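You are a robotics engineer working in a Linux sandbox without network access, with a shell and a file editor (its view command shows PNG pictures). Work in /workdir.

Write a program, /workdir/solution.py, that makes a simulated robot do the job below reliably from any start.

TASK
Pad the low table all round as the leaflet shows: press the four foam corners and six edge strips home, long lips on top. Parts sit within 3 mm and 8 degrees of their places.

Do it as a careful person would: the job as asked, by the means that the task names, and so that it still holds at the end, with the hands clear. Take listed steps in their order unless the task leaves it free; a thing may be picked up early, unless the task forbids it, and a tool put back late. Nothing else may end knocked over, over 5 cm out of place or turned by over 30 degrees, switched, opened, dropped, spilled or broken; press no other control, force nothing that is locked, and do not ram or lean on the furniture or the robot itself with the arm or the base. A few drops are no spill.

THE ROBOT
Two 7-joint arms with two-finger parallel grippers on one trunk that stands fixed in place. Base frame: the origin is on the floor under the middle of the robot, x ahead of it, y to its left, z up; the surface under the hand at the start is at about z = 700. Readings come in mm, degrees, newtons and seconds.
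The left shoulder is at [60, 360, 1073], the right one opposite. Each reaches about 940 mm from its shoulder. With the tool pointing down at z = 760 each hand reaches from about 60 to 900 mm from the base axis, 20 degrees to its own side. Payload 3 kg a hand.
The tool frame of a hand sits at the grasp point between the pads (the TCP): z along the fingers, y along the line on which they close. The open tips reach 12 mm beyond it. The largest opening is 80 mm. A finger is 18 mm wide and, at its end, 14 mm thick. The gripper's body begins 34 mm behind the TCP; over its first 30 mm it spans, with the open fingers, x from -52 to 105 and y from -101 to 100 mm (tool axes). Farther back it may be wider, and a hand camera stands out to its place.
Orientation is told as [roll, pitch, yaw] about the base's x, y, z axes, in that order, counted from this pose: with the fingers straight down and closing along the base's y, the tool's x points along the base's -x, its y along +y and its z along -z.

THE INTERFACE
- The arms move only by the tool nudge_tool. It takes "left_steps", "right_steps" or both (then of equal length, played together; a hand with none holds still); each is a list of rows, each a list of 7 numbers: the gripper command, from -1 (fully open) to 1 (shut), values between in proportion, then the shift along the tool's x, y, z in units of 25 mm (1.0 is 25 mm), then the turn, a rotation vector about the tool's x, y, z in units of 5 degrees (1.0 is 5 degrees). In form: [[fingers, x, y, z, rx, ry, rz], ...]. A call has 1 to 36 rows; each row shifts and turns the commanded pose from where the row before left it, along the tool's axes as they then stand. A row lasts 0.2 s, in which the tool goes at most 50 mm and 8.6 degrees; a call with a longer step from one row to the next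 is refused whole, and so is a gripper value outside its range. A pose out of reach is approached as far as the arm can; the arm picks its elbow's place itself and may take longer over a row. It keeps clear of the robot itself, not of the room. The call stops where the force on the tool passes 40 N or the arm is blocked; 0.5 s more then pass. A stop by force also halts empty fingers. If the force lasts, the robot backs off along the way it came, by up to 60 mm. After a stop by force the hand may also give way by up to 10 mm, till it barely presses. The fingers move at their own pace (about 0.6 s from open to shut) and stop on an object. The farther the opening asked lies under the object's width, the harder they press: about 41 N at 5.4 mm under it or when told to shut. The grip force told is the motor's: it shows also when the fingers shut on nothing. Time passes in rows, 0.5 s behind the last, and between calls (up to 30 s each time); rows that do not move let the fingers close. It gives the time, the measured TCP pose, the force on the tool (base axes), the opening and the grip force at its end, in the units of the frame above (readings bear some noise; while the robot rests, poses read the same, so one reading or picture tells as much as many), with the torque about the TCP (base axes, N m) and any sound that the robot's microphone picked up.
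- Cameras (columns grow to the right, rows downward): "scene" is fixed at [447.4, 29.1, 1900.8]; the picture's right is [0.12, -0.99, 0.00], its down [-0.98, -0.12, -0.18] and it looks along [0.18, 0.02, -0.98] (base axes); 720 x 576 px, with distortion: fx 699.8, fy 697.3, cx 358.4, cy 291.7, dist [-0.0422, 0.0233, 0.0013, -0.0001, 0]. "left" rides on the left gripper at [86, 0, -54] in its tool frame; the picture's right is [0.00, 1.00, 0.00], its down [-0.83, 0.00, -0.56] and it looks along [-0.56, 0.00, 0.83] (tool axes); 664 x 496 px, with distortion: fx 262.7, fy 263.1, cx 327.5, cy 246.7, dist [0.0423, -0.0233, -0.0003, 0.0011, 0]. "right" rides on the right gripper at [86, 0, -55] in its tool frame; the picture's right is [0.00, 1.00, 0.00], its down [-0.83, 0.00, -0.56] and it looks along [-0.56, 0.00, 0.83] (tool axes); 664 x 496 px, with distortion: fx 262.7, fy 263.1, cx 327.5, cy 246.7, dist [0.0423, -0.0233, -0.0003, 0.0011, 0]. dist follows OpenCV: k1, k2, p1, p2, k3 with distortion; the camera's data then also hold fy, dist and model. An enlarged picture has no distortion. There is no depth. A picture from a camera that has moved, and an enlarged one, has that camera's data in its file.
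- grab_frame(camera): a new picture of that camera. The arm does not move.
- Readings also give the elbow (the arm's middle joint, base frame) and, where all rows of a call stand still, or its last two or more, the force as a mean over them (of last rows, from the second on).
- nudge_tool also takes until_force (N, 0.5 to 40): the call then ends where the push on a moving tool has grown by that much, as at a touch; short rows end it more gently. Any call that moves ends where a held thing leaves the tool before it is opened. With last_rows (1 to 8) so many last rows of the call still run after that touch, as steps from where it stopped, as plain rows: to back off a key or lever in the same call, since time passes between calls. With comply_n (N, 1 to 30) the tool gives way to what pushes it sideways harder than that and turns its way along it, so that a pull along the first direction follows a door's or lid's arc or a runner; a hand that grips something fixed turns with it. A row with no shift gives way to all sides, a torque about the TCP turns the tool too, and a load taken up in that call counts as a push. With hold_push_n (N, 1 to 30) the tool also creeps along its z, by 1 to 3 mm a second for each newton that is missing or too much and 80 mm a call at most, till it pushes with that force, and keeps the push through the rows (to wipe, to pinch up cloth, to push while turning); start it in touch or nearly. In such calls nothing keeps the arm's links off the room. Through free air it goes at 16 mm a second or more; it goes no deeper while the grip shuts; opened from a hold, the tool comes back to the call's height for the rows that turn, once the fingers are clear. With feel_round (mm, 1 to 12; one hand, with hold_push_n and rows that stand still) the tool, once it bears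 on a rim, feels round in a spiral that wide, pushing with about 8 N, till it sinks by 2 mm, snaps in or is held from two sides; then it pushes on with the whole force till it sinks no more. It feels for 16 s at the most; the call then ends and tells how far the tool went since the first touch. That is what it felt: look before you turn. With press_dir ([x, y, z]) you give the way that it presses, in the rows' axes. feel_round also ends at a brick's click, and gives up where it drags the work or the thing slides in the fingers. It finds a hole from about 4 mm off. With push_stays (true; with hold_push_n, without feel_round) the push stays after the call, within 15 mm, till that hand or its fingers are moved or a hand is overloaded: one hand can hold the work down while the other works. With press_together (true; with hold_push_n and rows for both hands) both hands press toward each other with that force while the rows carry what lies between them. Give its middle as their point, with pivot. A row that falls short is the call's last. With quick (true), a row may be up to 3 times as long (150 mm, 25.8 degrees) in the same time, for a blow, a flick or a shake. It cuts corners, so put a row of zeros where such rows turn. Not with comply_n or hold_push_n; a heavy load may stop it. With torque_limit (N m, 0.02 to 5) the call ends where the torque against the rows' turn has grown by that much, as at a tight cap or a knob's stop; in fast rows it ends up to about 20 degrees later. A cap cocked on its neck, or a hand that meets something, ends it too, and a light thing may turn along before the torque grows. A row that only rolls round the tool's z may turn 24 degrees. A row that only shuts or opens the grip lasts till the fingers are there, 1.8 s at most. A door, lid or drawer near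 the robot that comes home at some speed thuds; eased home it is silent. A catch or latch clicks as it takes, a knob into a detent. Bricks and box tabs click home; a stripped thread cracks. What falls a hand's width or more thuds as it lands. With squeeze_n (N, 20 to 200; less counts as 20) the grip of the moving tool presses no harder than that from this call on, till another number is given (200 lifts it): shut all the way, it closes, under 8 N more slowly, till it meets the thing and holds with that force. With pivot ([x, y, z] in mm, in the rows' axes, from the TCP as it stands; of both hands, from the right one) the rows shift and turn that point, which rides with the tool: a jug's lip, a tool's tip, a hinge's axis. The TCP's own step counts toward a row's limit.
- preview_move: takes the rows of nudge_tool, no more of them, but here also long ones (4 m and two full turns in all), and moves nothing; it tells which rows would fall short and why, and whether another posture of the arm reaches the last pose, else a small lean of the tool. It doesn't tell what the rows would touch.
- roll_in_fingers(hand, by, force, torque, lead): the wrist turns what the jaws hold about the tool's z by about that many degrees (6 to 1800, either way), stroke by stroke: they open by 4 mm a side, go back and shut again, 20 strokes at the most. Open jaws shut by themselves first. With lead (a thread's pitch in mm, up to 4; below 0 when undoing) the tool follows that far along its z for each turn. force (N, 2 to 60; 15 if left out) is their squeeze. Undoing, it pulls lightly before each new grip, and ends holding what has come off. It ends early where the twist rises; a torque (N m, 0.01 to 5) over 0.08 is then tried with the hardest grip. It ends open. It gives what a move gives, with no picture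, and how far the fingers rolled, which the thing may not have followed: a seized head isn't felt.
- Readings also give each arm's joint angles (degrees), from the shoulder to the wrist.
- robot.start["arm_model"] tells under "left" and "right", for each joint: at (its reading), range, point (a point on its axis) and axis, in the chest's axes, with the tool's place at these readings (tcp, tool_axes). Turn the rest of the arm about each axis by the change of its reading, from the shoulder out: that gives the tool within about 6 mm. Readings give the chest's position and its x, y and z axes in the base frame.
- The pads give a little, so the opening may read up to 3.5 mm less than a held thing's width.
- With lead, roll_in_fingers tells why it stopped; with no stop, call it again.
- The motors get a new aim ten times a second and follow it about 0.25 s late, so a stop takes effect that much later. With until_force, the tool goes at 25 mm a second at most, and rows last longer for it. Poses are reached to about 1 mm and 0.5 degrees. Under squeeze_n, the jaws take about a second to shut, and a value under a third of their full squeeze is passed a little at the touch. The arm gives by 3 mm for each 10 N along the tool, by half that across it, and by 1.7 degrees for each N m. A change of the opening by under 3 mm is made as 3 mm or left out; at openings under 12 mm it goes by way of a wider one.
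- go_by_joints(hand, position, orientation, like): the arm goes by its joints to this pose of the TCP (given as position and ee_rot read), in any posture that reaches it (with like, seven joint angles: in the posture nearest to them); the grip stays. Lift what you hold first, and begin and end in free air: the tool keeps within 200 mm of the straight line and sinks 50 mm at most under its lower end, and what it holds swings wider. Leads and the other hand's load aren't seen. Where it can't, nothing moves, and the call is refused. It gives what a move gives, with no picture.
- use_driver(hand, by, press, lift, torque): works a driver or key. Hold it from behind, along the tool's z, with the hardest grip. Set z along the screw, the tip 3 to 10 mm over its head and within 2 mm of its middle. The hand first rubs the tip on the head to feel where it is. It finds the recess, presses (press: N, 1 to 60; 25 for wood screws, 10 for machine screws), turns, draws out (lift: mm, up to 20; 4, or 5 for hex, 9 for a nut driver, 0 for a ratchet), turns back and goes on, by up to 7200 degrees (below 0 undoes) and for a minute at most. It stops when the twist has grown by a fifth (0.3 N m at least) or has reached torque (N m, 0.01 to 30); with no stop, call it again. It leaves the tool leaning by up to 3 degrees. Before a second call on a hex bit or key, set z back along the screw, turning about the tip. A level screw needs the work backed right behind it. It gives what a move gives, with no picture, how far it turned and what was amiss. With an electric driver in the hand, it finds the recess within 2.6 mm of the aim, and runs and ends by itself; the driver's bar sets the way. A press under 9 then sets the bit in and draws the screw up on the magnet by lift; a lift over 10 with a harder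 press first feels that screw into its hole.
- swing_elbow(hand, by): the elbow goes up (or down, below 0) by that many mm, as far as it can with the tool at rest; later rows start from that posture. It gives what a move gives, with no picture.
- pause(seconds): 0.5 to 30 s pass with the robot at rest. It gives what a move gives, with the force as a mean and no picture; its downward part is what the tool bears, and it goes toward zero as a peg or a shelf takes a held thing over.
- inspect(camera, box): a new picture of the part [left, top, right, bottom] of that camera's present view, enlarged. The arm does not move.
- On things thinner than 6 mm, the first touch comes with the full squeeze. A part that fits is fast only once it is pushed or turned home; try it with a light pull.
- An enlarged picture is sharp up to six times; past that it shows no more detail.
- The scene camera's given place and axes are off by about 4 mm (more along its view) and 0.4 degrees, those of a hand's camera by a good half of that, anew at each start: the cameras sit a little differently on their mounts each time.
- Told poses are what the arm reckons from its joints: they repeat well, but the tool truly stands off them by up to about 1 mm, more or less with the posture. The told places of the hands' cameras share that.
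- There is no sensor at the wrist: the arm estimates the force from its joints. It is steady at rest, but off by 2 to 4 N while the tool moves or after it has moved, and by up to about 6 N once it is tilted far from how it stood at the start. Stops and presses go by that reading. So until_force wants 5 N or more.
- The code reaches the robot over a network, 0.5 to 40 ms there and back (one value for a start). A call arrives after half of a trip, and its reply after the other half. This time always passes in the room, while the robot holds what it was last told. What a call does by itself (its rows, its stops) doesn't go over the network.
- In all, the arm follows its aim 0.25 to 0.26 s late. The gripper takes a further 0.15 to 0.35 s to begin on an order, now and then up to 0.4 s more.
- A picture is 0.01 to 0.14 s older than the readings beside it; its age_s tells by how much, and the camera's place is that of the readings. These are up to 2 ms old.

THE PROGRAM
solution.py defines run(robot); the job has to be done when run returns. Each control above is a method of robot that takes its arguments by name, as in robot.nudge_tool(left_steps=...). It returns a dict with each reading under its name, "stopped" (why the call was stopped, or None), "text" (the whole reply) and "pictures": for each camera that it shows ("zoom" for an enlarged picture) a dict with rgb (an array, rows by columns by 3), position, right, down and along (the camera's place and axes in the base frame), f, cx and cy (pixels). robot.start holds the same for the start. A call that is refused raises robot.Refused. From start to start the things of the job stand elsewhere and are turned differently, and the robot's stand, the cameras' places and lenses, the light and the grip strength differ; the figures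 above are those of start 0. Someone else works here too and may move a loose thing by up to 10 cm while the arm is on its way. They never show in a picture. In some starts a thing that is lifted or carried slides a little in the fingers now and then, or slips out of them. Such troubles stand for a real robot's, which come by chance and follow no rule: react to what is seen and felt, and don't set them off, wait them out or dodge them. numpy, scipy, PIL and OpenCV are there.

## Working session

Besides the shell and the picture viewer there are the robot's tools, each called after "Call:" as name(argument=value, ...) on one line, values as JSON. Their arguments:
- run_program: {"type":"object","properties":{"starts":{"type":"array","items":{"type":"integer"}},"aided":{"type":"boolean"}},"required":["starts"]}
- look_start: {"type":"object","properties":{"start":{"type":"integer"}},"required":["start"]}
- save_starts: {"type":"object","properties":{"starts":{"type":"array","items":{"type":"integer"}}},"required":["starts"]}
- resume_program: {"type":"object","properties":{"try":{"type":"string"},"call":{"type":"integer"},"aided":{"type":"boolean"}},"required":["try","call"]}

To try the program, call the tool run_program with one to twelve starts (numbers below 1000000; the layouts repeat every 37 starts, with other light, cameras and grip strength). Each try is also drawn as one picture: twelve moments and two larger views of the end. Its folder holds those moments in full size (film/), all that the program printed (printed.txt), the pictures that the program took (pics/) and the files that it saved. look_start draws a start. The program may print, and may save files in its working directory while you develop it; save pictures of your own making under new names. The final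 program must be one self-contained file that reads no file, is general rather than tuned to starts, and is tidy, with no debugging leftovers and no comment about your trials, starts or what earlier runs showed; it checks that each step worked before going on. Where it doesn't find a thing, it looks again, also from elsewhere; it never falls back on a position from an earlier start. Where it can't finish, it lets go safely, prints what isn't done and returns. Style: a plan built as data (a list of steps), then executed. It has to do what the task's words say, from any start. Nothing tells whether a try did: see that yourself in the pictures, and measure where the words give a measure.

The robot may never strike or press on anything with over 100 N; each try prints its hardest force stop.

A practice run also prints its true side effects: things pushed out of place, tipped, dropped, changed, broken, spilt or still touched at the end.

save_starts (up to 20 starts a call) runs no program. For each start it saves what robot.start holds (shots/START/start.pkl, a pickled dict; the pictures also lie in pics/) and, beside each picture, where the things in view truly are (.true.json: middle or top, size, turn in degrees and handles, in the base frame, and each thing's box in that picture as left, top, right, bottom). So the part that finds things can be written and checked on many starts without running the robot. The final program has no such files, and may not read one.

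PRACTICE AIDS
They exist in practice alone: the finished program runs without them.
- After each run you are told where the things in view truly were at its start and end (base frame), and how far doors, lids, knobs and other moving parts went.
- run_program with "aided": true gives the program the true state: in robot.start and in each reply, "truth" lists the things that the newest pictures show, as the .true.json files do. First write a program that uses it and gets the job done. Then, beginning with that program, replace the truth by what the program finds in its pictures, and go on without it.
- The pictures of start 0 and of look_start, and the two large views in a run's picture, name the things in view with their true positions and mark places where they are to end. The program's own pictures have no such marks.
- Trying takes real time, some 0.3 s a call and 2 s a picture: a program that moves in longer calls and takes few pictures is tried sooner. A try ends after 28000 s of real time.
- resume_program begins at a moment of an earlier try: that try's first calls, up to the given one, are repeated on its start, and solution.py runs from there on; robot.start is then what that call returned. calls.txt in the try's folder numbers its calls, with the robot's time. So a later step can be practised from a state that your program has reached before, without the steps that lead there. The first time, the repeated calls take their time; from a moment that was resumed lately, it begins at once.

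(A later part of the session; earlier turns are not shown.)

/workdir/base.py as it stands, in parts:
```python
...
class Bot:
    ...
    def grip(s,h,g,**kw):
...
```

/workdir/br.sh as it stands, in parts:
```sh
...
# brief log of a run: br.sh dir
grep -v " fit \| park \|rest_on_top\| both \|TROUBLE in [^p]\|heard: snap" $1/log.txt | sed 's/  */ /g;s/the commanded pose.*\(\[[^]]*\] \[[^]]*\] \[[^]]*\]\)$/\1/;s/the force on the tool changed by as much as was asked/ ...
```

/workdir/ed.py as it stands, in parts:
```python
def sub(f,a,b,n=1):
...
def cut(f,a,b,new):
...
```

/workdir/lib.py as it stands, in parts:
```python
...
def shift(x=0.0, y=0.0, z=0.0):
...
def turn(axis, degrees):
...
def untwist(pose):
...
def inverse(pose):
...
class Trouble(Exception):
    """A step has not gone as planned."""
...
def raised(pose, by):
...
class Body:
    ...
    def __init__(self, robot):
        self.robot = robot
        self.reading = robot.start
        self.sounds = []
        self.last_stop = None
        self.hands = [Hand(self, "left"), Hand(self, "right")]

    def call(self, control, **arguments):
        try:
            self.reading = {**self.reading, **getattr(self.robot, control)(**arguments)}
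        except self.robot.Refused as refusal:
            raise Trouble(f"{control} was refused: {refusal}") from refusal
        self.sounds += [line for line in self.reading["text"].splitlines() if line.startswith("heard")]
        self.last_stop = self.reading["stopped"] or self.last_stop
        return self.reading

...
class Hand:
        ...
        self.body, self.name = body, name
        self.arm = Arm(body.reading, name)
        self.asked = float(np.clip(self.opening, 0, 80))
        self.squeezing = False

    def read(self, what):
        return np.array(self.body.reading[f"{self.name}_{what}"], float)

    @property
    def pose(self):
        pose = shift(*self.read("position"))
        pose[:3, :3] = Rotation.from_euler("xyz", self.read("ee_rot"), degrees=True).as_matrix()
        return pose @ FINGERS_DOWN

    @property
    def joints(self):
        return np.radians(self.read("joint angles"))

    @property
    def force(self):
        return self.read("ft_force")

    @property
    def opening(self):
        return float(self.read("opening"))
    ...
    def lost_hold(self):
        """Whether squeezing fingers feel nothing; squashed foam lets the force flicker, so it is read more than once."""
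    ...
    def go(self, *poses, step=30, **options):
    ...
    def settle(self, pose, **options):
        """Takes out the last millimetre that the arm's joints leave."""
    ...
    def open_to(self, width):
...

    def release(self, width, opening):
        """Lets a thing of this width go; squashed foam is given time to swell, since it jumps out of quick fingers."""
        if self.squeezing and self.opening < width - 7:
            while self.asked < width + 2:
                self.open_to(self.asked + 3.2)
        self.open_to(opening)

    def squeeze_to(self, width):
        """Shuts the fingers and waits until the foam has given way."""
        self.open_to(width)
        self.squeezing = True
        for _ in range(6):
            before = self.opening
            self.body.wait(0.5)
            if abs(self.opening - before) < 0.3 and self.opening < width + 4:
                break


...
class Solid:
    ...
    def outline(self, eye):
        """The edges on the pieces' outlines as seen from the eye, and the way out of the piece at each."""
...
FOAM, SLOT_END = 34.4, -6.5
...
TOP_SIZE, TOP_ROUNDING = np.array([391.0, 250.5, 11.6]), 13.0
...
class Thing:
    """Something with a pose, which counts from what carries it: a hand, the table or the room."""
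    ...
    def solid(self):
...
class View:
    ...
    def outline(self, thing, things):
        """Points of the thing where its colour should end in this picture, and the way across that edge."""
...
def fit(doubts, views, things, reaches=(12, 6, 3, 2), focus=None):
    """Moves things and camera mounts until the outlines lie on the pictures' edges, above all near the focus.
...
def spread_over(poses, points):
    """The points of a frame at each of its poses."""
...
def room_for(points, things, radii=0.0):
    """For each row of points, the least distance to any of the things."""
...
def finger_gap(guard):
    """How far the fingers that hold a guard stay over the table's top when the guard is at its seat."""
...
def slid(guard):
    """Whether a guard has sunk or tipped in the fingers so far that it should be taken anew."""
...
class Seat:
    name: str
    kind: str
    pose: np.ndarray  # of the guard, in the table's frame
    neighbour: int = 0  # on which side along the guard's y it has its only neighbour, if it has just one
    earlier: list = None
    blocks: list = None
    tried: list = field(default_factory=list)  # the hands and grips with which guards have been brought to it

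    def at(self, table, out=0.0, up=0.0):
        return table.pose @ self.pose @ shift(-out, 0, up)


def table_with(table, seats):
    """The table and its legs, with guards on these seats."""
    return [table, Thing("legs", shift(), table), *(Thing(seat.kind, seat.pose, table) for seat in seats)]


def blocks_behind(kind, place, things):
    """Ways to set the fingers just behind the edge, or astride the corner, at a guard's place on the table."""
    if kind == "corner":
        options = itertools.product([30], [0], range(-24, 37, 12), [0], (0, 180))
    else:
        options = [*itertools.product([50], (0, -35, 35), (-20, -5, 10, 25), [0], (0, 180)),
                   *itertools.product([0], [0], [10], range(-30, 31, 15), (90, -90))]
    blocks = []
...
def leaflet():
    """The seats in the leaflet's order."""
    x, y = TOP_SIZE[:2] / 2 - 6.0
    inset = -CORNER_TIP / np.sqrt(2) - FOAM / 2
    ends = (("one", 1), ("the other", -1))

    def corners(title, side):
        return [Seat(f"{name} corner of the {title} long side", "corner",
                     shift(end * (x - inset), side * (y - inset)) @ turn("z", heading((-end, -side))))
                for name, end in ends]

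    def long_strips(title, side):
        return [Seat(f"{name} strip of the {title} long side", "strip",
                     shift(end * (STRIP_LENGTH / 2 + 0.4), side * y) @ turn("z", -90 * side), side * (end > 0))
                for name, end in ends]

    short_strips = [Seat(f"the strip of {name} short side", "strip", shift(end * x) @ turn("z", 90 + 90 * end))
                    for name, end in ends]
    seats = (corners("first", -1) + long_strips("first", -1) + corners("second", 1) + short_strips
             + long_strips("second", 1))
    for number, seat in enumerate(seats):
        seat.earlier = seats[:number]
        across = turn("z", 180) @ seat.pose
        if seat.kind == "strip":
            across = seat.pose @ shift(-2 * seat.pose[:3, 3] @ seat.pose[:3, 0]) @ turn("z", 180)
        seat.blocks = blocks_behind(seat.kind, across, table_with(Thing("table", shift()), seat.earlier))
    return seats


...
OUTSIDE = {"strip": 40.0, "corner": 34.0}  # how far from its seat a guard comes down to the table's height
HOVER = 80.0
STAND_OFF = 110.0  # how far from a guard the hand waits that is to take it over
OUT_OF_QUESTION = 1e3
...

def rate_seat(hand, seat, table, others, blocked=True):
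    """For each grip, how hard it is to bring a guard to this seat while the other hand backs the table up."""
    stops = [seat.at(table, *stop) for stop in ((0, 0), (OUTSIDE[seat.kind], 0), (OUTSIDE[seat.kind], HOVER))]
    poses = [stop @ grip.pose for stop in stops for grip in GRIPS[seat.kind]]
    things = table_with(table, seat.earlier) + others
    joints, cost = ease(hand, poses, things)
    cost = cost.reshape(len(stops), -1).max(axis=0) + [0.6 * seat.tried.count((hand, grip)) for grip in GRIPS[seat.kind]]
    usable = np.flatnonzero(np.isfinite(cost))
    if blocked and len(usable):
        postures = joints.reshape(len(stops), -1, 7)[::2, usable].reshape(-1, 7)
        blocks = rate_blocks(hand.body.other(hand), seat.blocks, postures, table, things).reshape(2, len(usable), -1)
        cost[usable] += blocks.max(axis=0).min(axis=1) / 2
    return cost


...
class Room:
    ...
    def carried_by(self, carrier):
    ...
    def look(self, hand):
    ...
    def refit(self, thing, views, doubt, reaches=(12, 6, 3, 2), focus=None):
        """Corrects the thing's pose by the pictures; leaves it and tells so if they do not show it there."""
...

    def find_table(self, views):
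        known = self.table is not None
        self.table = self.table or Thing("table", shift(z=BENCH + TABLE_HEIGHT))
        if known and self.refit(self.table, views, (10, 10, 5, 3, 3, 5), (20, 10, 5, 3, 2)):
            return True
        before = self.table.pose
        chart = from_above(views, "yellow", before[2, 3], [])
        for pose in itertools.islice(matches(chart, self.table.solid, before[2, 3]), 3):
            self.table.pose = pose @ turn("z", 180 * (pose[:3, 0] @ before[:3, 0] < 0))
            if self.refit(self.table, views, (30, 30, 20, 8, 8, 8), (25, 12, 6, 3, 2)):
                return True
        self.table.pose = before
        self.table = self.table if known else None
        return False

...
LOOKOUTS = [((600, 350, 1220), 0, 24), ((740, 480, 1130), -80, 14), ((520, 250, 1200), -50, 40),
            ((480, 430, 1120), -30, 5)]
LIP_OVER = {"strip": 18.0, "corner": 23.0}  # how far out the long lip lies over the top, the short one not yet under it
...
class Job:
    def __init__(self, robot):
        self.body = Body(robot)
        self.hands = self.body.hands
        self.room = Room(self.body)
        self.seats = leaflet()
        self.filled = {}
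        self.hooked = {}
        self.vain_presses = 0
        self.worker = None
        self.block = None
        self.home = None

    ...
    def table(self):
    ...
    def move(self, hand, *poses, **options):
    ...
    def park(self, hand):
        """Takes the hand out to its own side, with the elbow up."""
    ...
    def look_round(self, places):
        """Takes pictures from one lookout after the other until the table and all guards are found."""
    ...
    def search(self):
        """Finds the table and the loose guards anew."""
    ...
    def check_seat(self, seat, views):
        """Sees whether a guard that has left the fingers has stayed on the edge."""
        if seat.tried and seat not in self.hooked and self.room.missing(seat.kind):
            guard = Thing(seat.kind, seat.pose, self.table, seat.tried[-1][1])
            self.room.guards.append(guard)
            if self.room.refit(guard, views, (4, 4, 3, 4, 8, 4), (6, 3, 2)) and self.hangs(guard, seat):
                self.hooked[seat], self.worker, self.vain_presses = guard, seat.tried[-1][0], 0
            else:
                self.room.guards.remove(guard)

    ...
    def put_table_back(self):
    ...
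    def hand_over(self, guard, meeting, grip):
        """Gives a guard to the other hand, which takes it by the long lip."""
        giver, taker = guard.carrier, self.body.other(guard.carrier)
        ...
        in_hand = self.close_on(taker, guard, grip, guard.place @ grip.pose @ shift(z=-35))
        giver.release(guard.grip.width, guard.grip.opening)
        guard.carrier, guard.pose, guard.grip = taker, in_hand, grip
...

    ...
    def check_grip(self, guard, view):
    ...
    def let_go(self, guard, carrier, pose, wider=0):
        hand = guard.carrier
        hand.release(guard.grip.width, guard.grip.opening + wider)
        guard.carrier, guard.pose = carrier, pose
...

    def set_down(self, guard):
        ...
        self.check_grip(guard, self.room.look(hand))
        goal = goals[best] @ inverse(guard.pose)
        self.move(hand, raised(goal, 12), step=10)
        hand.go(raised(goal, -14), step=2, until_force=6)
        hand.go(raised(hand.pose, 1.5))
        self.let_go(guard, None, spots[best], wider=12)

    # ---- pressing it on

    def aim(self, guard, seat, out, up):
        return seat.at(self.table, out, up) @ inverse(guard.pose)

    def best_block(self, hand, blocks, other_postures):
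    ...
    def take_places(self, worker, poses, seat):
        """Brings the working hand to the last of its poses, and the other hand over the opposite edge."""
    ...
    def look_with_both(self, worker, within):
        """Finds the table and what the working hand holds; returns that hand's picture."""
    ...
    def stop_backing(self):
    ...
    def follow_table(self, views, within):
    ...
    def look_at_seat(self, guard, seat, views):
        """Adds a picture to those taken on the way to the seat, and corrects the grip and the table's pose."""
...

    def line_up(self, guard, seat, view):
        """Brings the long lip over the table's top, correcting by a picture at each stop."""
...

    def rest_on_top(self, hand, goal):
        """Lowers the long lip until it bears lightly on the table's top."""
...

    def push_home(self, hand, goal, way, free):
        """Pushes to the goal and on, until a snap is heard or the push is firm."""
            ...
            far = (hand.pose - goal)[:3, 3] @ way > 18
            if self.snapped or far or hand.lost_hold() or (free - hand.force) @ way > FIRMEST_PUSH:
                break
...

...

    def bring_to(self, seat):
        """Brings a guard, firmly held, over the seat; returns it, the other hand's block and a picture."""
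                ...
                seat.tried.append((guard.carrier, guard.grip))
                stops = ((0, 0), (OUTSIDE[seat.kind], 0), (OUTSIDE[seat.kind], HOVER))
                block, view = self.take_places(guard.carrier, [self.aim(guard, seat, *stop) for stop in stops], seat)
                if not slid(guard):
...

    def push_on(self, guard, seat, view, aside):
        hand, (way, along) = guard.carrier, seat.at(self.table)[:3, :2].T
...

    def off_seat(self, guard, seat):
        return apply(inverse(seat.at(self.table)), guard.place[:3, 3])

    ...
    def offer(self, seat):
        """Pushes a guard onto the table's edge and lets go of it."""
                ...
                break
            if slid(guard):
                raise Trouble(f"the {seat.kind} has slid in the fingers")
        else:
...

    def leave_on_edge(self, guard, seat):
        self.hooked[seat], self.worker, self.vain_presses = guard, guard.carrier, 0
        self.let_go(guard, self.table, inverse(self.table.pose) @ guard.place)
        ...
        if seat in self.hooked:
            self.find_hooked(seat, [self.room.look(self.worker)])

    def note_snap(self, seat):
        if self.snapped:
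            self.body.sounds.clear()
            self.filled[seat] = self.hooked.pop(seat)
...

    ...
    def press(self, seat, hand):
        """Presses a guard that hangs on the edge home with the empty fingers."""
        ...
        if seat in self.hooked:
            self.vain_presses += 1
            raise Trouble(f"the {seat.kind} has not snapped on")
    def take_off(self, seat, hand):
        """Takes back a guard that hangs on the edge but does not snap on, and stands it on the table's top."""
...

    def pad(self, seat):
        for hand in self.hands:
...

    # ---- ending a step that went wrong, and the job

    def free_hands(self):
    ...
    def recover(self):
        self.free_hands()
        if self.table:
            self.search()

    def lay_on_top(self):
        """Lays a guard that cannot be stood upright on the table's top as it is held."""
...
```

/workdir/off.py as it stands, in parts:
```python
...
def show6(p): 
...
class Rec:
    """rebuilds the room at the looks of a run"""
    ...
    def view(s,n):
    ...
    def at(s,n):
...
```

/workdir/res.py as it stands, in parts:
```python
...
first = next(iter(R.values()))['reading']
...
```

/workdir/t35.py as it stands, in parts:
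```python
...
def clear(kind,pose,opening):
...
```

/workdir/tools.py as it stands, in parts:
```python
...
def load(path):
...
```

```bash
cd /workdir; cat > t65.py <<'E'
from off import *
import sys
run=sys.argv[1]; R=Rec('runs/'+run); ns=[int(x) for x in sys.argv[2:]]
views=[R.view(n) for n in ns]; R.at(ns[-1]); room=R.room
print(room.find_table(views))
for g in room.carried_by(room.table):
    p=g.pose
    s0=fit({g:(0.3,)*6},views,room.things,(3,2)); g.pose=p
    s1=fit({g:(6,6,3,4,4,4)},views,room.things,(8,4,2)); d=show6(inverse(p)@g.pose); g.pose=p
    print(g.kind,p[:3,3],'%.2f %d'%s0,'%.2f %d'%s1,d)
E
python3 -c "
import pickle
for r in ('048_start31','048_start26'): print([x['n'] for x in pickle.load(open(f'runs/{r}/rec.pkl','rb'))][-150:])"; python3 t65.py 048_start31 525 526;python3 t65.py 048_start31 525 526 529 530; tail -n 40 runs/048_start26/log.txt | cut -c1-150 | head -30
```

```text
[583, 584, 589, 595, 601, 604, 644, 645, 647, 648, 650, 658, 659, 662, 663, 668, 670, 673, 685, 686, 688, 702, 704, 717, 718, 724, 727, 728, 730, 731, 737, 740, 741, 743, 744, 749, 752, 753, 755, 756, 758, 772, 773, 776, 777, 780, 782, 797, 798, 800, 814, 816, 826, 827, 832, 837, 841, 844, 845, 847, 848, 856, 859, 860, 862, 863, 871, 874, 875, 877, 878, 880, 888, 889, 892, 893, 898, 900, 903, 913, 914, 919, 925, 931, 937, 940, 941, 943, 944, 951, 954, 955, 957, 958, 966, 969, 970, 972, 973, 975, 983, 984, 987, 988, 991, 993, 996, 1010, 1011, 1019, 1025, 1031, 1037, 1040, 1041, 1043, 1044, 1052, 1055, 1056, 1058, 1059, 1067, 1070, 1071, 1073, 1074, 1076, 1084, 1085, 1088, 1089, 1094, 1096, 1099, 1113, 1114, 1122, 1125, 1131, 1134, 1135, 1137, 1138, 1146, 1149, 1150, 1152, 1153, 1155]
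[376, 384, 386, 392, 398, 425, 426, 429, 431, 444, 445, 453, 459, 461, 467, 491, 492, 497, 499, 502, 516, 517, 524, 529, 534, 540, 566, 567, 571, 573, 576, 589, 590, 596, 602, 606, 612, 658, 659, 669, 670, 673, 676, 678, 681, 692, 693, 701, 705, 708, 714, 741, 742, 745, 746, 759, 760, 763, 765, 768, 770, 773, 787, 789, 791, 809, 811, 826, 828, 831, 845, 846, 854, 860, 864, 866, 892, 893, 896, 897, 910, 911, 914, 915, 918, 919, 922, 923, 926, 927, 930, 931, 934, 935, 938, 939, 942, 943, 946, 947, 950, 951, 954, 955, 958, 959, 962, 963, 966, 967, 970, 971, 974, 975, 978, 979, 982, 983, 986, 987, 990, 991, 994, 995, 998, 999, 1002, 1003, 1006, 1007, 1010, 1011, 1014, 1015, 1018, 1019, 1022, 1023, 1026, 1027, 1030, 1031, 1034, 1035, 1038, 1039, 1042, 1043, 1046, 1047]
True
strip [ -69.9 -119.2    0. ] 0.99 97 0.99 101 [ 0.1  0.  -0.   0.1 -1.1 -0. ]
strip [  69.9 -119.2    0. ] 0.97 100 0.97 103 [ 0.1  0.7 -0.1  0.  -1.2  0.1]
corner [-180.  -109.8    0. ] 1.00 43 0.98 41 [-0.3  0.5 -0.3 -1.   0.1 -0.3]
corner [180.  109.8   0. ] 0.00 0 0.98 60 [-6.1 -0.7 -0.7  0.1 -1.  -0.8]
corner [ 180.  -109.8    0. ] 0.96 46 1.00 52 [-0.2 -0.8 -0.  -1.  -1.8 -0.1]
corner [-180.   109.8    0. ] 0.79 15 0.80 12 [-1.   0.2  0.3  0.1  0.3  0.6]
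True
strip [ -69.9 -119.2    0. ] 0.97 116 0.97 119 [ 0.1 -0.3 -0.5 -0.3 -1.7  0. ]
strip [  69.9 -119.2    0. ] 0.98 152 0.99 152 [ 0.4  0.  -0.  -0.2 -2.4  0.1]
corner [-180.  -109.8    0. ] 0.96 65 0.98 65 [-1.6 -0.6  1.1 -0.8  0.9 -0.2]
corner [180.  109.8   0. ] 0.03 3 0.96 110 [-5.9 -0.8 -0.8  0.5 -0.4 -0.8]
corner [ 180.  -109.8    0. ] 0.87 72 0.91 73 [-0.2 -0.1 -0.1 -0.1 -2.6 -1. ]
corner [-180.   109.8    0. ] 0.59 39 0.88 53 [-1.9 -0.3  0.6  0.4 -0.2  0. ]
  #1019 fit corner table FAIL 0.00 0 moved [0. 0. 0. 0. 0. 0.] err [-0.9  0.2  1.6] dyaw -0.4 tilt 3.6/92 
  #1019 fit strip table FAIL 1.00 2 moved [0. 0. 0. 0. 0. 0.] err [0.  1.3 1.7] dyaw 0.6 tilt 4.6/93 
  #1019 fit strip table FAIL 0.03 2 moved [0. 0. 0. 0. 0. 0.] err [ -0.6 140.4   1.6] dyaw 0.4 tilt 3.1/90 
  #1023 fit table None ok 0.84 1009 moved [ 0.2 -0.3 -0.  -0.1 -0.1  0.1] err [0.3 1.1 1.5] dyaw 0.5 tilt 3.2/3 
  #1023 fit corner table ok 0.93 40 moved [-0.1 -0.  -0.   0.  -0.1  0.1] err [-0.5 -0.1  1.3] dyaw -0.3 tilt 3.8/92 
  #1023 fit strip table ok 1.00 113 moved [-0.  -0.   0.1 -0.1 -0.1  0. ] err [0.2 0.7 1.6] dyaw 0.7 tilt 4.8/93 
  #1023 fit strip table FAIL 0.01 2 moved [0. 0. 0. 0. 0. 0.] err [ -0.2 140.5   1.4] dyaw 0.5 tilt 3.2/90 
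  #1027 fit table None ok 0.81 1421 moved [-0.1  0.3 -0.1 -0.1 -0.   0. ] err [0.3 1.3 1.3] dyaw 0.5 tilt 3.2/3 
  #1027 fit strip table FAIL 0.00 1 moved [0. 0. 0. 0. 0. 0.] err [ -0.5 140.4   1.1] dyaw 0.5 tilt 3.2/90 
  TROUBLE in look_over not seen in place: one strip of the second long side
#1027 t=1385 recover
#1027 t=1385 search
  #1031 fit table None ok 0.87 416 moved [-0.7  0.   0.1 -0.   0.1  0. ] err [-0.4  1.3  1.5] dyaw 0.5 tilt 3.1/3 
#1031 t=1391 look_over
  #1035 fit table None ok 0.86 409 moved [0.1 0.1 0.  0.  0.  0. ] err [-0.3  1.4  1.5] dyaw 0.5 tilt 3.1/3 
  #1035 fit corner table ok 0.74 49 moved [ 0.1  0.   0.1 -0.1 -0.1  0. ] err [ 1.5 -1.3  2.1] dyaw -0.2 tilt 3.2/88 
  #1035 fit corner table FAIL 1.00 14 moved [0. 0. 0. 0. 0. 0.] err [1.1 1.6 3. ] dyaw 0.6 tilt 2.9/92 
  #1035 fit strip table ok 0.98 112 moved [-0.  -0.1 -0.   0.  -0.1 -0. ] err [1.3 0.7 1.6] dyaw 0.4 tilt 3.4/90 
  #1035 fit strip table ok 1.00 122 moved [ 0.  -0.   0.   0.  -0.1 -0. ] err [ 1.5 -0.4  1.8] dyaw 0.4 tilt 3.6/90 
  #1035 fit corner table ok 1.00 23 moved [-0.  -0.  -0.  -0.1 -0.1  0. ] err [ 0.1 -2.   0.6] dyaw 0.6 tilt 2.6/88 
  #1035 fit corner table FAIL 0.00 0 moved [0. 0. 0. 0. 0. 0.] err [-1.2 -0.3  1.4] dyaw -0.3 tilt 3.7/92 
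  #1035 fit strip table ok 0.96 51 moved [ 0.   0.  -0.1  0.  -0.2  0. ] err [ 1.2 -1.7  0.1] dyaw 0.4 tilt 1.3/87 
  #1035 fit strip table FAIL 0.00 0 moved [0. 0. 0. 0. 0. 0.] err [-0.3  1.1  1.9] dyaw 0.7 tilt 4.8/93 
  #1035 fit strip table FAIL 0.00 0 moved [0. 0. 0. 0. 0. 0.] err [ -0.6 139.9   1.4] dyaw 0.5 tilt 3.1/90 
  #1035 fit strip table ok 1.00 38 moved [ 0. -0.  0. -0. -0. -0.] err [-0.5  0.1  1.3] dyaw 0.4 tilt 3.1/90 
  #1039 fit table None ok 0.83 574 moved [ 0.2 -0.   0.2  0.1 -0.  -0. ] err [-0.1  1.5  1.7] dyaw 0.4 tilt 3.1/3 
  #1039 fit corner table ok 0.93 41 moved [ 0.1  0.   0.   0.2 -0.  -0. ] err [1.3 1.6 3.1] dyaw 0.6 tilt 2.9/92 
  #1039 fit corner table FAIL 0.00 0 moved [0. 0. 0. 0. 0. 0.] err [-1.1 -0.   1.8] dyaw -0.3 tilt 3.7/92 
  #1039 fit strip table FAIL 1.00 1 moved [0. 0. 0. 0. 0. 0.] err [-0.2  1.2  2.1] dyaw 0.7 tilt 4.8/93 
  #1039 fit strip table FAIL 0.03 2 moved [0. 0. 0. 0. 0. 0.] err [ -0.6 140.2   1.8] dyaw 0.4 tilt 3.1/90 
```

```bash
cd /workdir; cat t55.py | head -40; for s in 30 25 24; do echo == $s; grep -B7 -A2 "TROUBLE in push_on.*not in the fingers\|left the tool.*thud" runs/048_start$s/log.txt | sed 's/  */ /g' | cut -c1-250 | head -14; done
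```

```text
import re,glob,sys
for d in sorted(sum([glob.glob(f'runs/{a}_start*') for a in sys.argv[1:]],[])):
    T={int(l.split()[0]):float(l.split()[1]) for l in open(d+'/calls.txt') if l[0].isdigit()}
    L=open(d+'/log.txt').read().splitlines(); pick=0; grasp=None; out=[]; stage=''; kind=''
    for i,l in enumerate(L):
        m=re.search(r'#(\d+) close_on',l) or (re.search(r'#(\d+) fit \w+ None ok',l) if 'examine' in L[i-1] and '041' not in d else None)
        if m: grasp=int(m.group(1)); pick+=1; stage='carry'; nfit=0
        m=re.search(r'fit (corner|strip) ',l)
        if m: kind=m.group(1)[0]
        if 'take_places' in l and grasp: stage='lineup0'; nfit=0
        if stage.startswith('lineup') and 'fit table' in l: nfit+=1; stage=f'lineup{nfit}'
        if 'rest_on_top' in l: stage='push'
        if 'set_down' in l: stage='setdown'
        if 'push_home' in l: stage='after'
        m=re.search(r'#(\d+) stopped in row (\d+) .*left the tool',l)
        if m:
            lost=any('TROUBLE' in x for x in L[i+1:i+3])
            if lost: out.append(f'p{pick}{kind} {stage} r{m.group(2)} +{T[int(m.group(1))]-T[grasp]:.0f}s')
            else: out.append(f'(p{pick}{kind} {stage})')
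    print(d[5:],pick,' | '.join(out))
== 30
 #214 push_on aside 0.0
 #220 fit table None ok 0.90 489 moved [-0.3 0.1 0.9 -0.4 0.3 0.1] err [-0.3 -0.3 2. ] dyaw -0.2 tilt 3.0/3 
#220 t=317 pad the other strip of the first long side
 #220 choose right [ 781.5 -153.9 731.7] grip 10 
 #225 examine True err [-0.5 0.5 1.9] dyaw 0.0 tilt 0.3/90 1.0 0.85 0.74 0.74 0.81 0.84 0.8 0.75 0.86 0.84
 #228 fit strip None ok 0.95 210 moved [-0.8 0.6 -0.3 -0.2 0. -0. ] err [-1.3 1. 1.6] dyaw -0.0 tilt 0.2/90 
 #237 close_on short [ 0. 0. -0.1] [0.4 0.4 0.8]
 #241 stopped in row 3 (right hand): the held thing left the tool; the commanded pose is now the measured one ['heard: thud'] [-0.3, 0.0, 1.8] [-0.8, -0.3, 0.0] [ 777.7 -154.4 911.4]
 TROUBLE in take_places stopped in row 3 (right hand): the held thing left the tool; the commanded pose is now the measured one
 TROUBLE in pad stopped in row 3 (right hand): the held thing left the tool; the commanded pose is now the measured one
--
 #389 fit corner None ok 0.97 211 moved [ 0.5 -0.4 -0.2 0.1 0.1 0.2] err [ 2. -0.1 -0. ] dyaw -0.2 tilt 1.1/90 
 #396 close_on short [ 0. -0. 0.1] [-0.7 1.5 -0.6]
 #402 fit corner left ok 0.94 91 moved [-0.9 -2.3 -3.4 5.8 -4.7 0.8] err [-0.6 -2.6 -0.2] dyaw 1.1 tilt 11.0/97 open 47.2 7.4N gap 0.6
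== 25
 #329 fit corner None ok 0.89 187 moved [ 0.2 0.5 1. -1. 0.4 -0.6] err [-0.4 -0. 1.2] dyaw 0.0 tilt 0.5/90 
 #338 close_on short [0. 0.1 0.4] [-1.3 0. 0.9]
 #344 fit corner right ok 0.87 96 moved [ 0. 0. -1.8 -3.3 -3.5 -0.9] err [-1.3 -0.3 1.4] dyaw -0.5 tilt 5.8/87 open 47.3 8.4N gap 1.0
 #344 fit table None ok 0.99 168 moved [ 0.4 2.7 -3.9 -0.4 0.9 0.3] err [-0.8 1.8 -1.4] dyaw 0.1 tilt 6.4/7 
 #344 take_places block 0 err [-0.8 1.8 -1.4] dyaw 0.1 tilt 6.4/7
 #352 fit corner right ok 0.77 91 moved [ 0. 0.3 -0.6 -0.4 -0.3 -1.1] err [-1.6 0.1 0.7] dyaw -1.7 tilt 6.3/84 open 47.7 8.6N gap 1.2
 #352 fit table None ok 0.79 108 moved [-0.3 -1.3 1.8 0.4 -0.4 -0.2] err [-0.7 1. 0.4] dyaw -0.2 tilt 6.9/7 
 #353 stopped in row 4 (right hand): the held thing left the tool; the commanded pose is now the measured one ['heard: thud'] [-1.1, -0.1, 0.5] [0.6, -0.1, 1.4] [791.4 8.5 902.3]
 TROUBLE in push_on stopped in row 4 (right hand): the held thing left the tool; the commanded pose is now the measured one
 #370 fit corner table FAIL 0.04 4 moved [0. 0. 0. 0. 0. 0.] err [ 62.1 -8.7 159.6] dyaw 31.4 tilt 6.4/90 
== 24
 #450 fit table None ok 0.74 441 moved [-0. 1.7 0. 0.1 -0.4 0.2] err [1. 1.8 0.5] dyaw -0.2 tilt 3.3/3 
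 #450 take_places block 2 err [1. 1.8 0.5] dyaw -0.2 tilt 3.3/3
 #458 fit strip left ok 0.98 94 moved [ 0. 0.4 -0.3 0.1 0.8 -0. ] err [-1.5 -1.5 0.2] dyaw -0.5 tilt 4.5/85 open 25.0 8.3N gap 4.6
 #458 fit table None ok 0.92 109 moved [ 1.8 0.2 0.2 0.2 -0.1 -0.2] err [2.8 2.2 0.8] dyaw -0.4 tilt 3.4/3 
 #462 fit strip left ok 0.99 104 moved [ 0.1 0.2 -0.4 0.2 0.6 0. ] err [-1.7 -1.7 0.6] dyaw -0.5 tilt 4.0/86 open 25.0 8.3N gap 5.2
 #462 fit table None ok 0.88 206 moved [-0.1 0.3 0.1 0.1 0.1 -0.2] err [2.6 2.7 0.9] dyaw -0.6 tilt 3.3/3 
 #464 stopped in row 1 (left hand): the held thing left the tool; the commanded pose is now the measured one [] [0.2, 0.4, -0.9] [-0.3, -1.0, 0.8] [747.9 23. 880.8]
 TROUBLE in push_on the strip is not in the fingers
 #483 fit strip table FAIL 0.03 3 moved [0. 0. 0. 0. 0. 0.] err [ 18.3 -1.8 132.2] dyaw -0.5 tilt 3.2/152 
 TROUBLE in pad the strip has come off the edge
```

```bash
cd /workdir; python3 t55.py 048 041 039 | cut -c1-260; awk '/^#39[0-9] |#396/{f=1} f' runs/048_start30/log.txt | sed 's/  */ /g' | cut -c1-240 | grep -v park | head -16; ls runs/048_start30; head -c 600 runs/048_start30/calls.txt
```

```text
039_start12 1 p1c lineup1 r4 +31s
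039_start19 10 
039_start20 10 
039_start21 10 
039_start24 20 (p6c after) | p7s lineup2 r3 +34s
039_start25 10 (p2c push) | (p2c after)
039_start26 16 (p4c push) | p14s setdown r1 +44s
039_start27 10 p6c carry r11 +20s | p7c carry r3 +12s
039_start29 11 
039_start31 13 
039_start36 10 
039_start4 10 
041_start10 15 p4s carry r3 +2s | p11s setdown r8 +11s
041_start12 9 p1c lineup1 r5 +20s
041_start16 13 (p7c after) | p9s carry r9 +23s
041_start17 10 
041_start2 23 (p8c after) | p14s carry r1 +1s | (p18s carry) | (p19s lineup0) | p21s carry r3 +2s | p22s carry r3 +3s | p23s carry r3 +2s
041_start24 36 (p22s carry) | (p26s carry) | p26s carry r4 +16s | (p28s carry) | p30s carry r1 +1s | (p36s carry)
041_start25 16 p11c carry r11 +10s | (p12c after)
041_start27 7 p1c carry r13 +9s | (p2c push) | (p2c push) | (p2c push)
041_start30 15 p6c carry r13 +10s | (p9c after) | (p10c after)
041_start31 15 
041_start32 10 
041_start8 9 p1c lineup1 r5 +21s | (p2c after) | p3c carry r9 +10s | (p9c after)
048_start10 44 (p14s setdown) | (p19s carry) | (p19s carry) | p27s after r3 +80s | p32s after r6 +76s | p37s carry r3 +3s | p39s carry r11 +5s
048_start12 37 (p12c setdown) | p25s carry r1 +1s
048_start16 28 p26s carry r4 +5s
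048_start2 22 
048_start24 27 p14s lineup2 r1 +30s
048_start25 30 p10c lineup1 r4 +24s | p12c carry r8 +20s | (p19c setdown) | (p23s carry)
048_start26 25 p18s after r3 +72s
048_start27 24 p14c carry r10 +13s
048_start3 27 (p14s push)
048_start30 14 p8s carry r3 +6s | p14c lineup1 r5 +26s
048_start31 30 (p14s push)
048_start8 20 (p12c after)
 #396 close_on short [ 0. -0. 0.1] [-0.7 1.5 -0.6]
 #402 fit corner left ok 0.94 91 moved [-0.9 -2.3 -3.4 5.8 -4.7 0.8] err [-0.6 -2.6 -0.2] dyaw 1.1 tilt 11.0/97 open 47.2 7.4N gap 0.6
 #402 fit table None ok 0.97 130 moved [ 0.4 -0.9 1.7 0.4 0.2 0.1] err [-1.1 0.9 2.4] dyaw -0.3 tilt 3.1/3 
 #402 take_places block 2 err [-1.1 0.9 2.4] dyaw -0.3 tilt 3.1/3
 #410 fit corner left ok 0.92 89 moved [ 0.6 0.2 -0.5 -0. -1. -0.1] err [-0.2 -2.7 -0.5] dyaw 0.8 tilt 4.2/92 open 47.2 7.8N gap 0.7
 #410 fit table None ok 1.00 43 moved [ 0. 0. -0.1 -0. -0. -0. ] err [-1.1 0.8 2.3] dyaw -0.3 tilt 3.1/3 
 #411 stopped in row 5 (left hand): the held thing left the tool; the commanded pose is now the measured one ['heard: thud'] [1.6, 2.1, 1.0] [-0.2, -0.3, 1.3] [318.3 239.4 863.1]
 #412 ['heard: thud'] [1.5, 2.1, 0.9] [-0.3, -0.2, 0.9]
 TROUBLE in push_on stopped in row 5 (left hand): the held thing left the tool; the commanded pose is now the measured one
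 #428 fit corner table FAIL 0.00 0 moved [0. 0. 0. 0. 0. 0.] err [-189.3 155. 3.1] dyaw 89.7 tilt 3.2/92 
 TROUBLE in pad the corner has come off the edge
#428 t=605 recover
#430 t=607 search
 #434 fit table None ok 0.93 452 moved [-0.6 1.3 1.1 0.9 0.1 -0. ] err [-1.7 3.3 3.3] dyaw -0.3 tilt 3.3/3 
 #434 fit strip None ok 0.93 28 moved [ 0.1 0.2 -0.2 -0.1 0. 0.1] err [-1.1 1.8 -1.1] dyaw -0.6 tilt 1.6/90 
 #434 fit strip None ok 1.00 32 moved [ 0.1 0. 0. 0. -0. 0. ] err [-0.9 2.1 -1.4] dyaw -0.3 tilt 1.3/90 
calls.txt
film
film.png
log.txt
pics
printed.txt
rec.pkl
solution.py
1 2.6 s nudge_tool
2 4.7 s nudge_tool
3 4.7 s grab_frame
4 4.8 s grab_frame
5 8.0 s nudge_tool
6 8.0 s grab_frame
7 12.6 s nudge_tool
8 17.0 s nudge_tool
9 17.0 s grab_frame
10 21.8 s nudge_tool
11 54.7 s nudge_tool
12 59.3 s nudge_tool
13 59.3 s grab_frame
14 59.4 s grab_frame
15 62.7 s nudge_tool
16 66.0 s nudge_tool
17 68.1 s nudge_tool
18 71.0 s nudge_tool
19 76.5 s nudge_tool
20 80.7 s nudge_tool
21 83.0 s nudge_tool
22 85.3 s nudge_tool
23 87.4 s nudge_tool
24 88.7 s nudge_tool
25 90.8 s nudge_tool
26 92.2 s nudge_tool
27 92.2 s grab_frame
28 92.2 s grab_frame
29 98.3 s nudge_tool
30 100
```

```bash
cd /workdir; cat ed.py; cat > e1.py <<'E'
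from ed import *
# --- sounds as a net count
sub(C,'''        self.sounds = []
''','''        self.snaps = 0  # how many more guards have been heard to snap on than to pop off, since it was last accounted for
''')
sub(C,'''        self.sounds += [line for line in self.reading["text"].splitlines() if line.startswith("heard")]
''','''        heard = " ".join(line for line in self.reading["text"].splitlines() if line.startswith("heard"))
        self.snaps += heard.count("snap") - heard.count("pop")
''')
cut(C,'    def release(self','    def squeeze_to(','''    def ease_to(self, width):
        """Opens the fingers bit by bit, since squashed foam jumps out of quick fingers."""
        while self.asked < width:
            self.open_to(self.asked + 3.2)

    def release(self, grip, wider=0):
        if self.squeezing and self.opening < grip.width - 3:
            self.ease_to(grip.width + 2)
        self.open_to(grip.opening + wider)

''')
sub(J,'giver.release(guard.grip.width, guard.grip.opening)','giver.release(guard.grip)')
sub(J,'hand.release(guard.grip.width, guard.grip.opening + wider)','hand.release(guard.grip, wider)')
cut(J,'    @property\n    def snapped(self)','    def bring_to(','''    @property
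    def snapped(self):
        return self.body.snaps > 0

    @property
    def popped(self):
        return self.body.snaps < 0

''')
sub(J,'self.body.sounds.clear()','self.body.snaps -= 1')
sub(J,'if self.snapped or far or hand.lost_hold()','if self.body.snaps or far or hand.lost_hold()')
# --- seats know their worker
sub(G,'''have been brought to it

    def at(self, table, out=0.0, up=0.0):
        return table.pose @ self.pose @ shift(-out, 0, up)
''','''have been brought to it
    vain_presses: int = 0

    @property
    def worker(self):
        return self.tried[-1][0]

    def at(self, table, out=0.0, up=0.0):
        return table.pose @ self.pose @ shift(-out, 0, up)

    def come_after(self, earlier):
        """Works out how the table is backed up for this seat when the earlier ones have their guards."""
        across = turn("z", 180) @ self.pose
        if self.kind == "strip":
            across = self.pose @ shift(-2 * self.pose[:3, 3] @ self.pose[:3, 0]) @ turn("z", 180)
        self.earlier = earlier
        self.blocks = blocks_behind(self.kind, across, table_with(Thing("table", shift()), earlier))
''')
cut(G,'        seat.earlier = seats[:number]','    return seats','        seat.come_after(seats[:number])\n')
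sub(J,'''        self.vain_presses = 0
        self.worker = None
        self.block = None''','''        self.block = None''')
sub(J,'self.hooked[seat], self.worker, self.vain_presses = guard, seat.tried[-1][0], 0','self.hooked[seat], seat.vain_presses = guard, 0')
sub(J,'self.hooked[seat], self.worker, self.vain_presses = guard, guard.carrier, 0','self.hooked[seat], seat.vain_presses = guard, 0')
sub(J,'[self.room.look(self.worker)]','[self.room.look(seat.worker)]')
sub(J,'self.vain_presses += 1','seat.vain_presses += 1')
cut(J,'    def pad(self, seat):','    # ---- ending a step','''    def fill(self, seat):
        for hand in self.hands:
            if abs(np.degrees(hand.joints[2])) > 35 and not self.room.carried_by(hand):
                self.park(hand)
        if seat in self.hooked:
            self.note_snap(seat)
        if seat in self.hooked and seat.vain_presses:
            self.take_off(seat, seat.worker)
        if seat not in self.filled and seat not in self.hooked:
            self.offer(seat)
        if seat in self.hooked and not self.popped:
            self.press(seat, seat.worker)
        if self.block:
            self.stop_backing()
        if self.popped:
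            raise Trouble("a guard has popped off")
        self.look_with_both(seat.worker, 40)

    def pad(self, seat):
        """Puts a guard on this seat, and first on any earlier one from which the guard has come off again."""
        for each in self.seats[:self.seats.index(seat) + 1]:
            if each not in self.filled:
                self.fill(each)

    def check_padding(self):
        """Looks whether the guards still sit on their seats; one that does not counts as hanging there or as lost."""
        unseen = list(self.filled)
        for views in self.look_round(LOOKOUTS):
            self.follow_table(views, 40)
            unseen = [seat for seat in unseen if not self.room.refit(self.filled[seat], views, (1,) * 6, (3, 2))]
            if not unseen:
                break
        self.body.snaps = max(self.body.snaps, 0)
        off = {seat: self.filled.pop(seat) for seat in unseen if self.room.in_sight(self.filled[seat], views)}
        for seat, guard in off.items():
            seat.come_after([*self.filled, *self.hooked])
            if self.room.refit(guard, views, (6, 6, 3, 4, 8, 4)):
                self.hooked[seat], seat.vain_presses = guard, 0
            else:
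                self.room.guards.remove(guard)

    def look_over(self):
        self.pad(self.seats[-1])
        self.put_table_back()
        self.check_padding()
        if self.open_seats:
            raise Trouble("not in place: " + ", ".join(seat.name for seat in self.open_seats))

''')
sub(J,'''        self.free_hands()
        if self.table:
            self.search()''','''        self.free_hands()
        if self.popped:
            self.check_padding()
        if self.table:
            self.search()''')
sub(I,'''    def find_table(self, views):''','''    def in_sight(self, thing, views):
        """Whether enough of the thing's outline would show in these pictures to tell if it is there."""
        return sum(len(view.outline(thing, self.things)[0]) for view in views) >= 50

    def find_table(self, views):''')
# --- line-up
cut(J,'    def line_up(self','    def rest_on_top(','''    def stop_at(self, guard, seat, views, out, aside=0.0):
        """Holds the guard this far outside its seat and just over the table's top, and looks."""
        if finger_gap(guard) < -3.5:
            raise Trouble(f"the {seat.kind} has tipped in the fingers")
        pose = self.aim(guard, seat, out, max(2.5, 1.5 - finger_gap(guard)), aside)
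        self.move(guard.carrier, pose, step=5, until_force=10)
        guard.carrier.settle(pose, until_force=10)
        self.look_at_seat(guard, seat, views)

    def line_up(self, guard, seat, view, aside):
        """Brings the long lip over the table's top, correcting by a picture at each stop; returns how far aside.

        A strip whose end rides up on a neighbour pivots in the fingers; it is then tried a little farther from that one.
        """
        outside, views = OUTSIDE[seat.kind], [view]
        self.move(guard.carrier, self.aim(guard, seat, outside, 30), step=12, until_force=10)
        self.look_at_seat(guard, seat, views)
        self.stop_at(guard, seat, views, outside, aside)
        for step in (2.0, 1.5, 1.0, 0.7):
            self.stop_at(guard, seat, views, outside - 11, aside)
            before = guard.pose
            self.stop_at(guard, seat, views, LIP_OVER[seat.kind], aside)
            pivot = np.degrees(untwist(inverse(before) @ guard.pose)[3])
            if seat.kind == "corner" or abs(pivot) < 2:
                break
            aside = self.off_seat(guard, seat)[1] - np.sign(pivot) * step
        return aside

''')
sub(J,'''    def aim(self, guard, seat, out, up):
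        return seat.at(self.table, out, up) @ inverse(guard.pose)
''','''    def aim(self, guard, seat, out, up, aside=0.0):
        return seat.at(self.table, out, up) @ shift(y=aside) @ inverse(guard.pose)
''')
cut(J,'    def push_on(self','    def off_seat(','''    def draw_along_top(self, guard, seat):
        """Stands a squashed corner on the table's top and draws it towards its seat in an eased grip.

        The foam firms up there, and could jump out of fingers that are deep in it.
        """
        hand, standing = guard.carrier, (TOP_SIZE[2] + FOAM) / 2
        points = spread_over([seat.at(self.table, out, standing) for out in (WAITING["corner"], 0)], guard.solid.points)
        if hand.opening < guard.grip.width - 7 and room_for(points, [self.room.fixtures[0], *self.loose]).min() > 15:
            self.touch_down(hand, self.aim(guard, seat, WAITING["corner"], standing))
            hand.ease_to(guard.grip.width - 8)
            self.move(hand, shift(*-22 * seat.at(self.table)[:3, 0]) @ hand.pose, step=2)
            hand.squeeze_to(guard.grip.squeezed)
            self.move(hand, raised(hand.pose, 15), step=5)
            self.check_grip(guard, self.room.look(hand))

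    def push_on(self, guard, seat, view, aside):
        if seat.kind == "corner":
            self.draw_along_top(guard, seat)
        aside = self.line_up(guard, seat, view, aside)
        free = self.rest_on_top(guard.carrier, self.aim(guard, seat, LIP_OVER[seat.kind], 0, aside))
        self.push_home(guard.carrier, self.aim(guard, seat, 0, 0), seat.at(self.table)[:3, 0], free)

''')
sub(J,'''        goal = goals[best] @ inverse(guard.pose)
        self.move(hand, raised(goal, 12), step=10)
        hand.go(raised(goal, -14), step=2, until_force=6)
        hand.go(raised(hand.pose, 1.5))
        self.let_go(guard, None, spots[best], wider=12)
''','''        self.touch_down(hand, goals[best] @ inverse(guard.pose))
        self.let_go(guard, None, spots[best], wider=12)

    def touch_down(self, hand, goal):
        self.move(hand, raised(goal, 12), step=10)
        hand.go(raised(goal, -14), step=2, until_force=6)
        hand.go(raised(hand.pose, 1.5))
''')
sub(J,'stops = ((0, 0), (OUTSIDE[seat.kind], 0), (OUTSIDE[seat.kind], HOVER))\n                block, view = self.take_places(guard.carrier, [self.aim(guard, seat, *stop) for stop in stops], seat)',
      'block, view = self.take_places(guard.carrier, [self.aim(guard, seat, *stop) for stop in stops_at(seat)], seat)')
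sub(H,'stops = [seat.at(table, *stop) for stop in ((0, 0), (OUTSIDE[seat.kind], 0), (OUTSIDE[seat.kind], HOVER))]','stops = [seat.at(table, *stop) for stop in stops_at(seat)]')
sub(H,'HOVER = 80.0\n','WAITING = {"strip": 40.0, "corner": -38.0}  # and how far out it waits, high up, for the other hand\nHOVER = 80.0\n')
sub(H,'def rate_seat(hand','''def stops_at(seat):
    """How far out and up a guard is held on its way to the seat, the last stop first."""
    return (0, 0), (OUTSIDE[seat.kind], 0), (WAITING[seat.kind], HOVER)


def rate_seat(hand''')
sub(J,'''            if slid(guard):
                raise Trouble(f"the {seat.kind} has slid in the fingers")''','''            if self.popped:
                raise Trouble("a guard has popped off")
            if slid(guard):
                raise Trouble(f"the {seat.kind} has slid in the fingers")''')
E
python3 e1.py; ./mk.sh hook.py; grep -n "sounds\|self.worker\|self.vain" lib.py res.py hook.py x6.py; cat res.py; cat x6.py; sed -n '/^def room_for/,/^def /p' src/f_routes.py | head -30
```

```text
def sub(f,a,b,n=1):
    s=open(f).read(); assert a in s,(f,a); open(f,'w').write(s.replace(a,b,n))
def cut(f,a,b,new):
    s=open(f).read(); i=s.index(a); j=s.index(b,i) if b else len(s); open(f,'w').write(s[:i]+new+s[j:])
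A,B,C,D,E,EE,F,G,H,I,J=['src/'+n+'.py' for n in 'a_geometry b_arms c_body d_things e_sight ee_search f_routes g_grips h_choices i_room j_job'.split()]
"""usage: res.py run look script  -> solution.py that restores the job's state at that look and runs script's test(job)"""
import sys, pickle, base64, subprocess, re
run, n, script = sys.argv[1], int(sys.argv[2]), sys.argv[3]
R = {r['n']: r for r in pickle.load(open(f'runs/{run}/rec.pkl', 'rb'))}
r = R[max(k for k in R if k <= n)]
first = next(iter(R.values()))['reading']
state = dict(r, reading=None, model=first['arm_model'], n=n)
def plain(x):
    import numpy as np
    if isinstance(x, np.ndarray): return ('A', x.tolist())
    if isinstance(x, np.generic): return x.item()
    if isinstance(x, dict): return {k: plain(v) for k, v in x.items()}
    if isinstance(x, (list, tuple)): return [plain(v) for v in x]
    return x
open('restore.py', 'w').write(f'''
def unplain(x):
    if isinstance(x, tuple): return np.array(x[1])
    if isinstance(x, dict): return {{k: unplain(v) for k, v in x.items()}}
    if isinstance(x, list): return [unplain(v) for v in x]
    return x
STATE = unplain({plain(state)!r})
def restored(robot):
    robot.start['arm_model'] = STATE['model']
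    job = Job(robot); room = job.room; H = {{h.name: h for h in job.hands}}; T = STATE['things']; job.body.n = STATE['n']
    JOB.append(job)
    for k, (p, c) in STATE['cams'].items(): room.cameras[H[k]].pose, room.cameras[H[k]].cast = p, c
    room.table = Thing('table', T[0][1])
    room.guards = [Thing(k, p, {{'table': room.table, **H}}.get(c), w and (Grip(*(w + [w[1] + 14])[:3], 0) if isinstance(w, list) else Grip(inverse(p), w, 0))) for k, p, c, w in T[2:] if k != 'leaflet']
    room.fixtures = [Thing(k, p) for k, p, c, w in T[2:] if k == 'leaflet']
    for g in room.carried_by(room.table): job.filled[min(job.seats, key=lambda s: gap(s.pose, g.pose)[0])] = g
    job.home = STATE.get('home', room.table.pose)
    for h in job.hands:
        held = room.carried_by(h)
        h.asked = STATE['asked'][h.name] if 'asked' in STATE else held[0].width - 6.5 if held else h.opening
        h.squeezing = bool(held)
    return job
def run(robot):
    try: test(restored(robot))
    except Exception: log(traceback.format_exc()); raise
    finally: pickle.dump(REC, open('rec.pkl', 'wb'))
''')
subprocess.run(['./mk.sh', 'hook.py', 'restore.py', script])


def test(job):
    for seat in job.open_seats[:STEPS]:
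        for attempt in range(4):
            try:
                if attempt or FIRST_RECOVER and seat is job.open_seats[0] and not hasattr(job, 'did'):
                    job.did = True
                    job.recover()
                job.pad(seat)
                break
            except Trouble as t:
                log('T', t)
        else:
            return
STEPS, FIRST_RECOVER = 2, True
def room_for(points, things, radii=0.0):
    """For each row of points, the least distance to any of the things."""
    room = np.full(len(points), 1e3)
    for thing in things:
        room = np.minimum(room, (thing.solid.distance(apply(inverse(thing.place), points)) - radii).min(axis=1))
    return room


def room_for_arm(arm, poses, joints, things):
```

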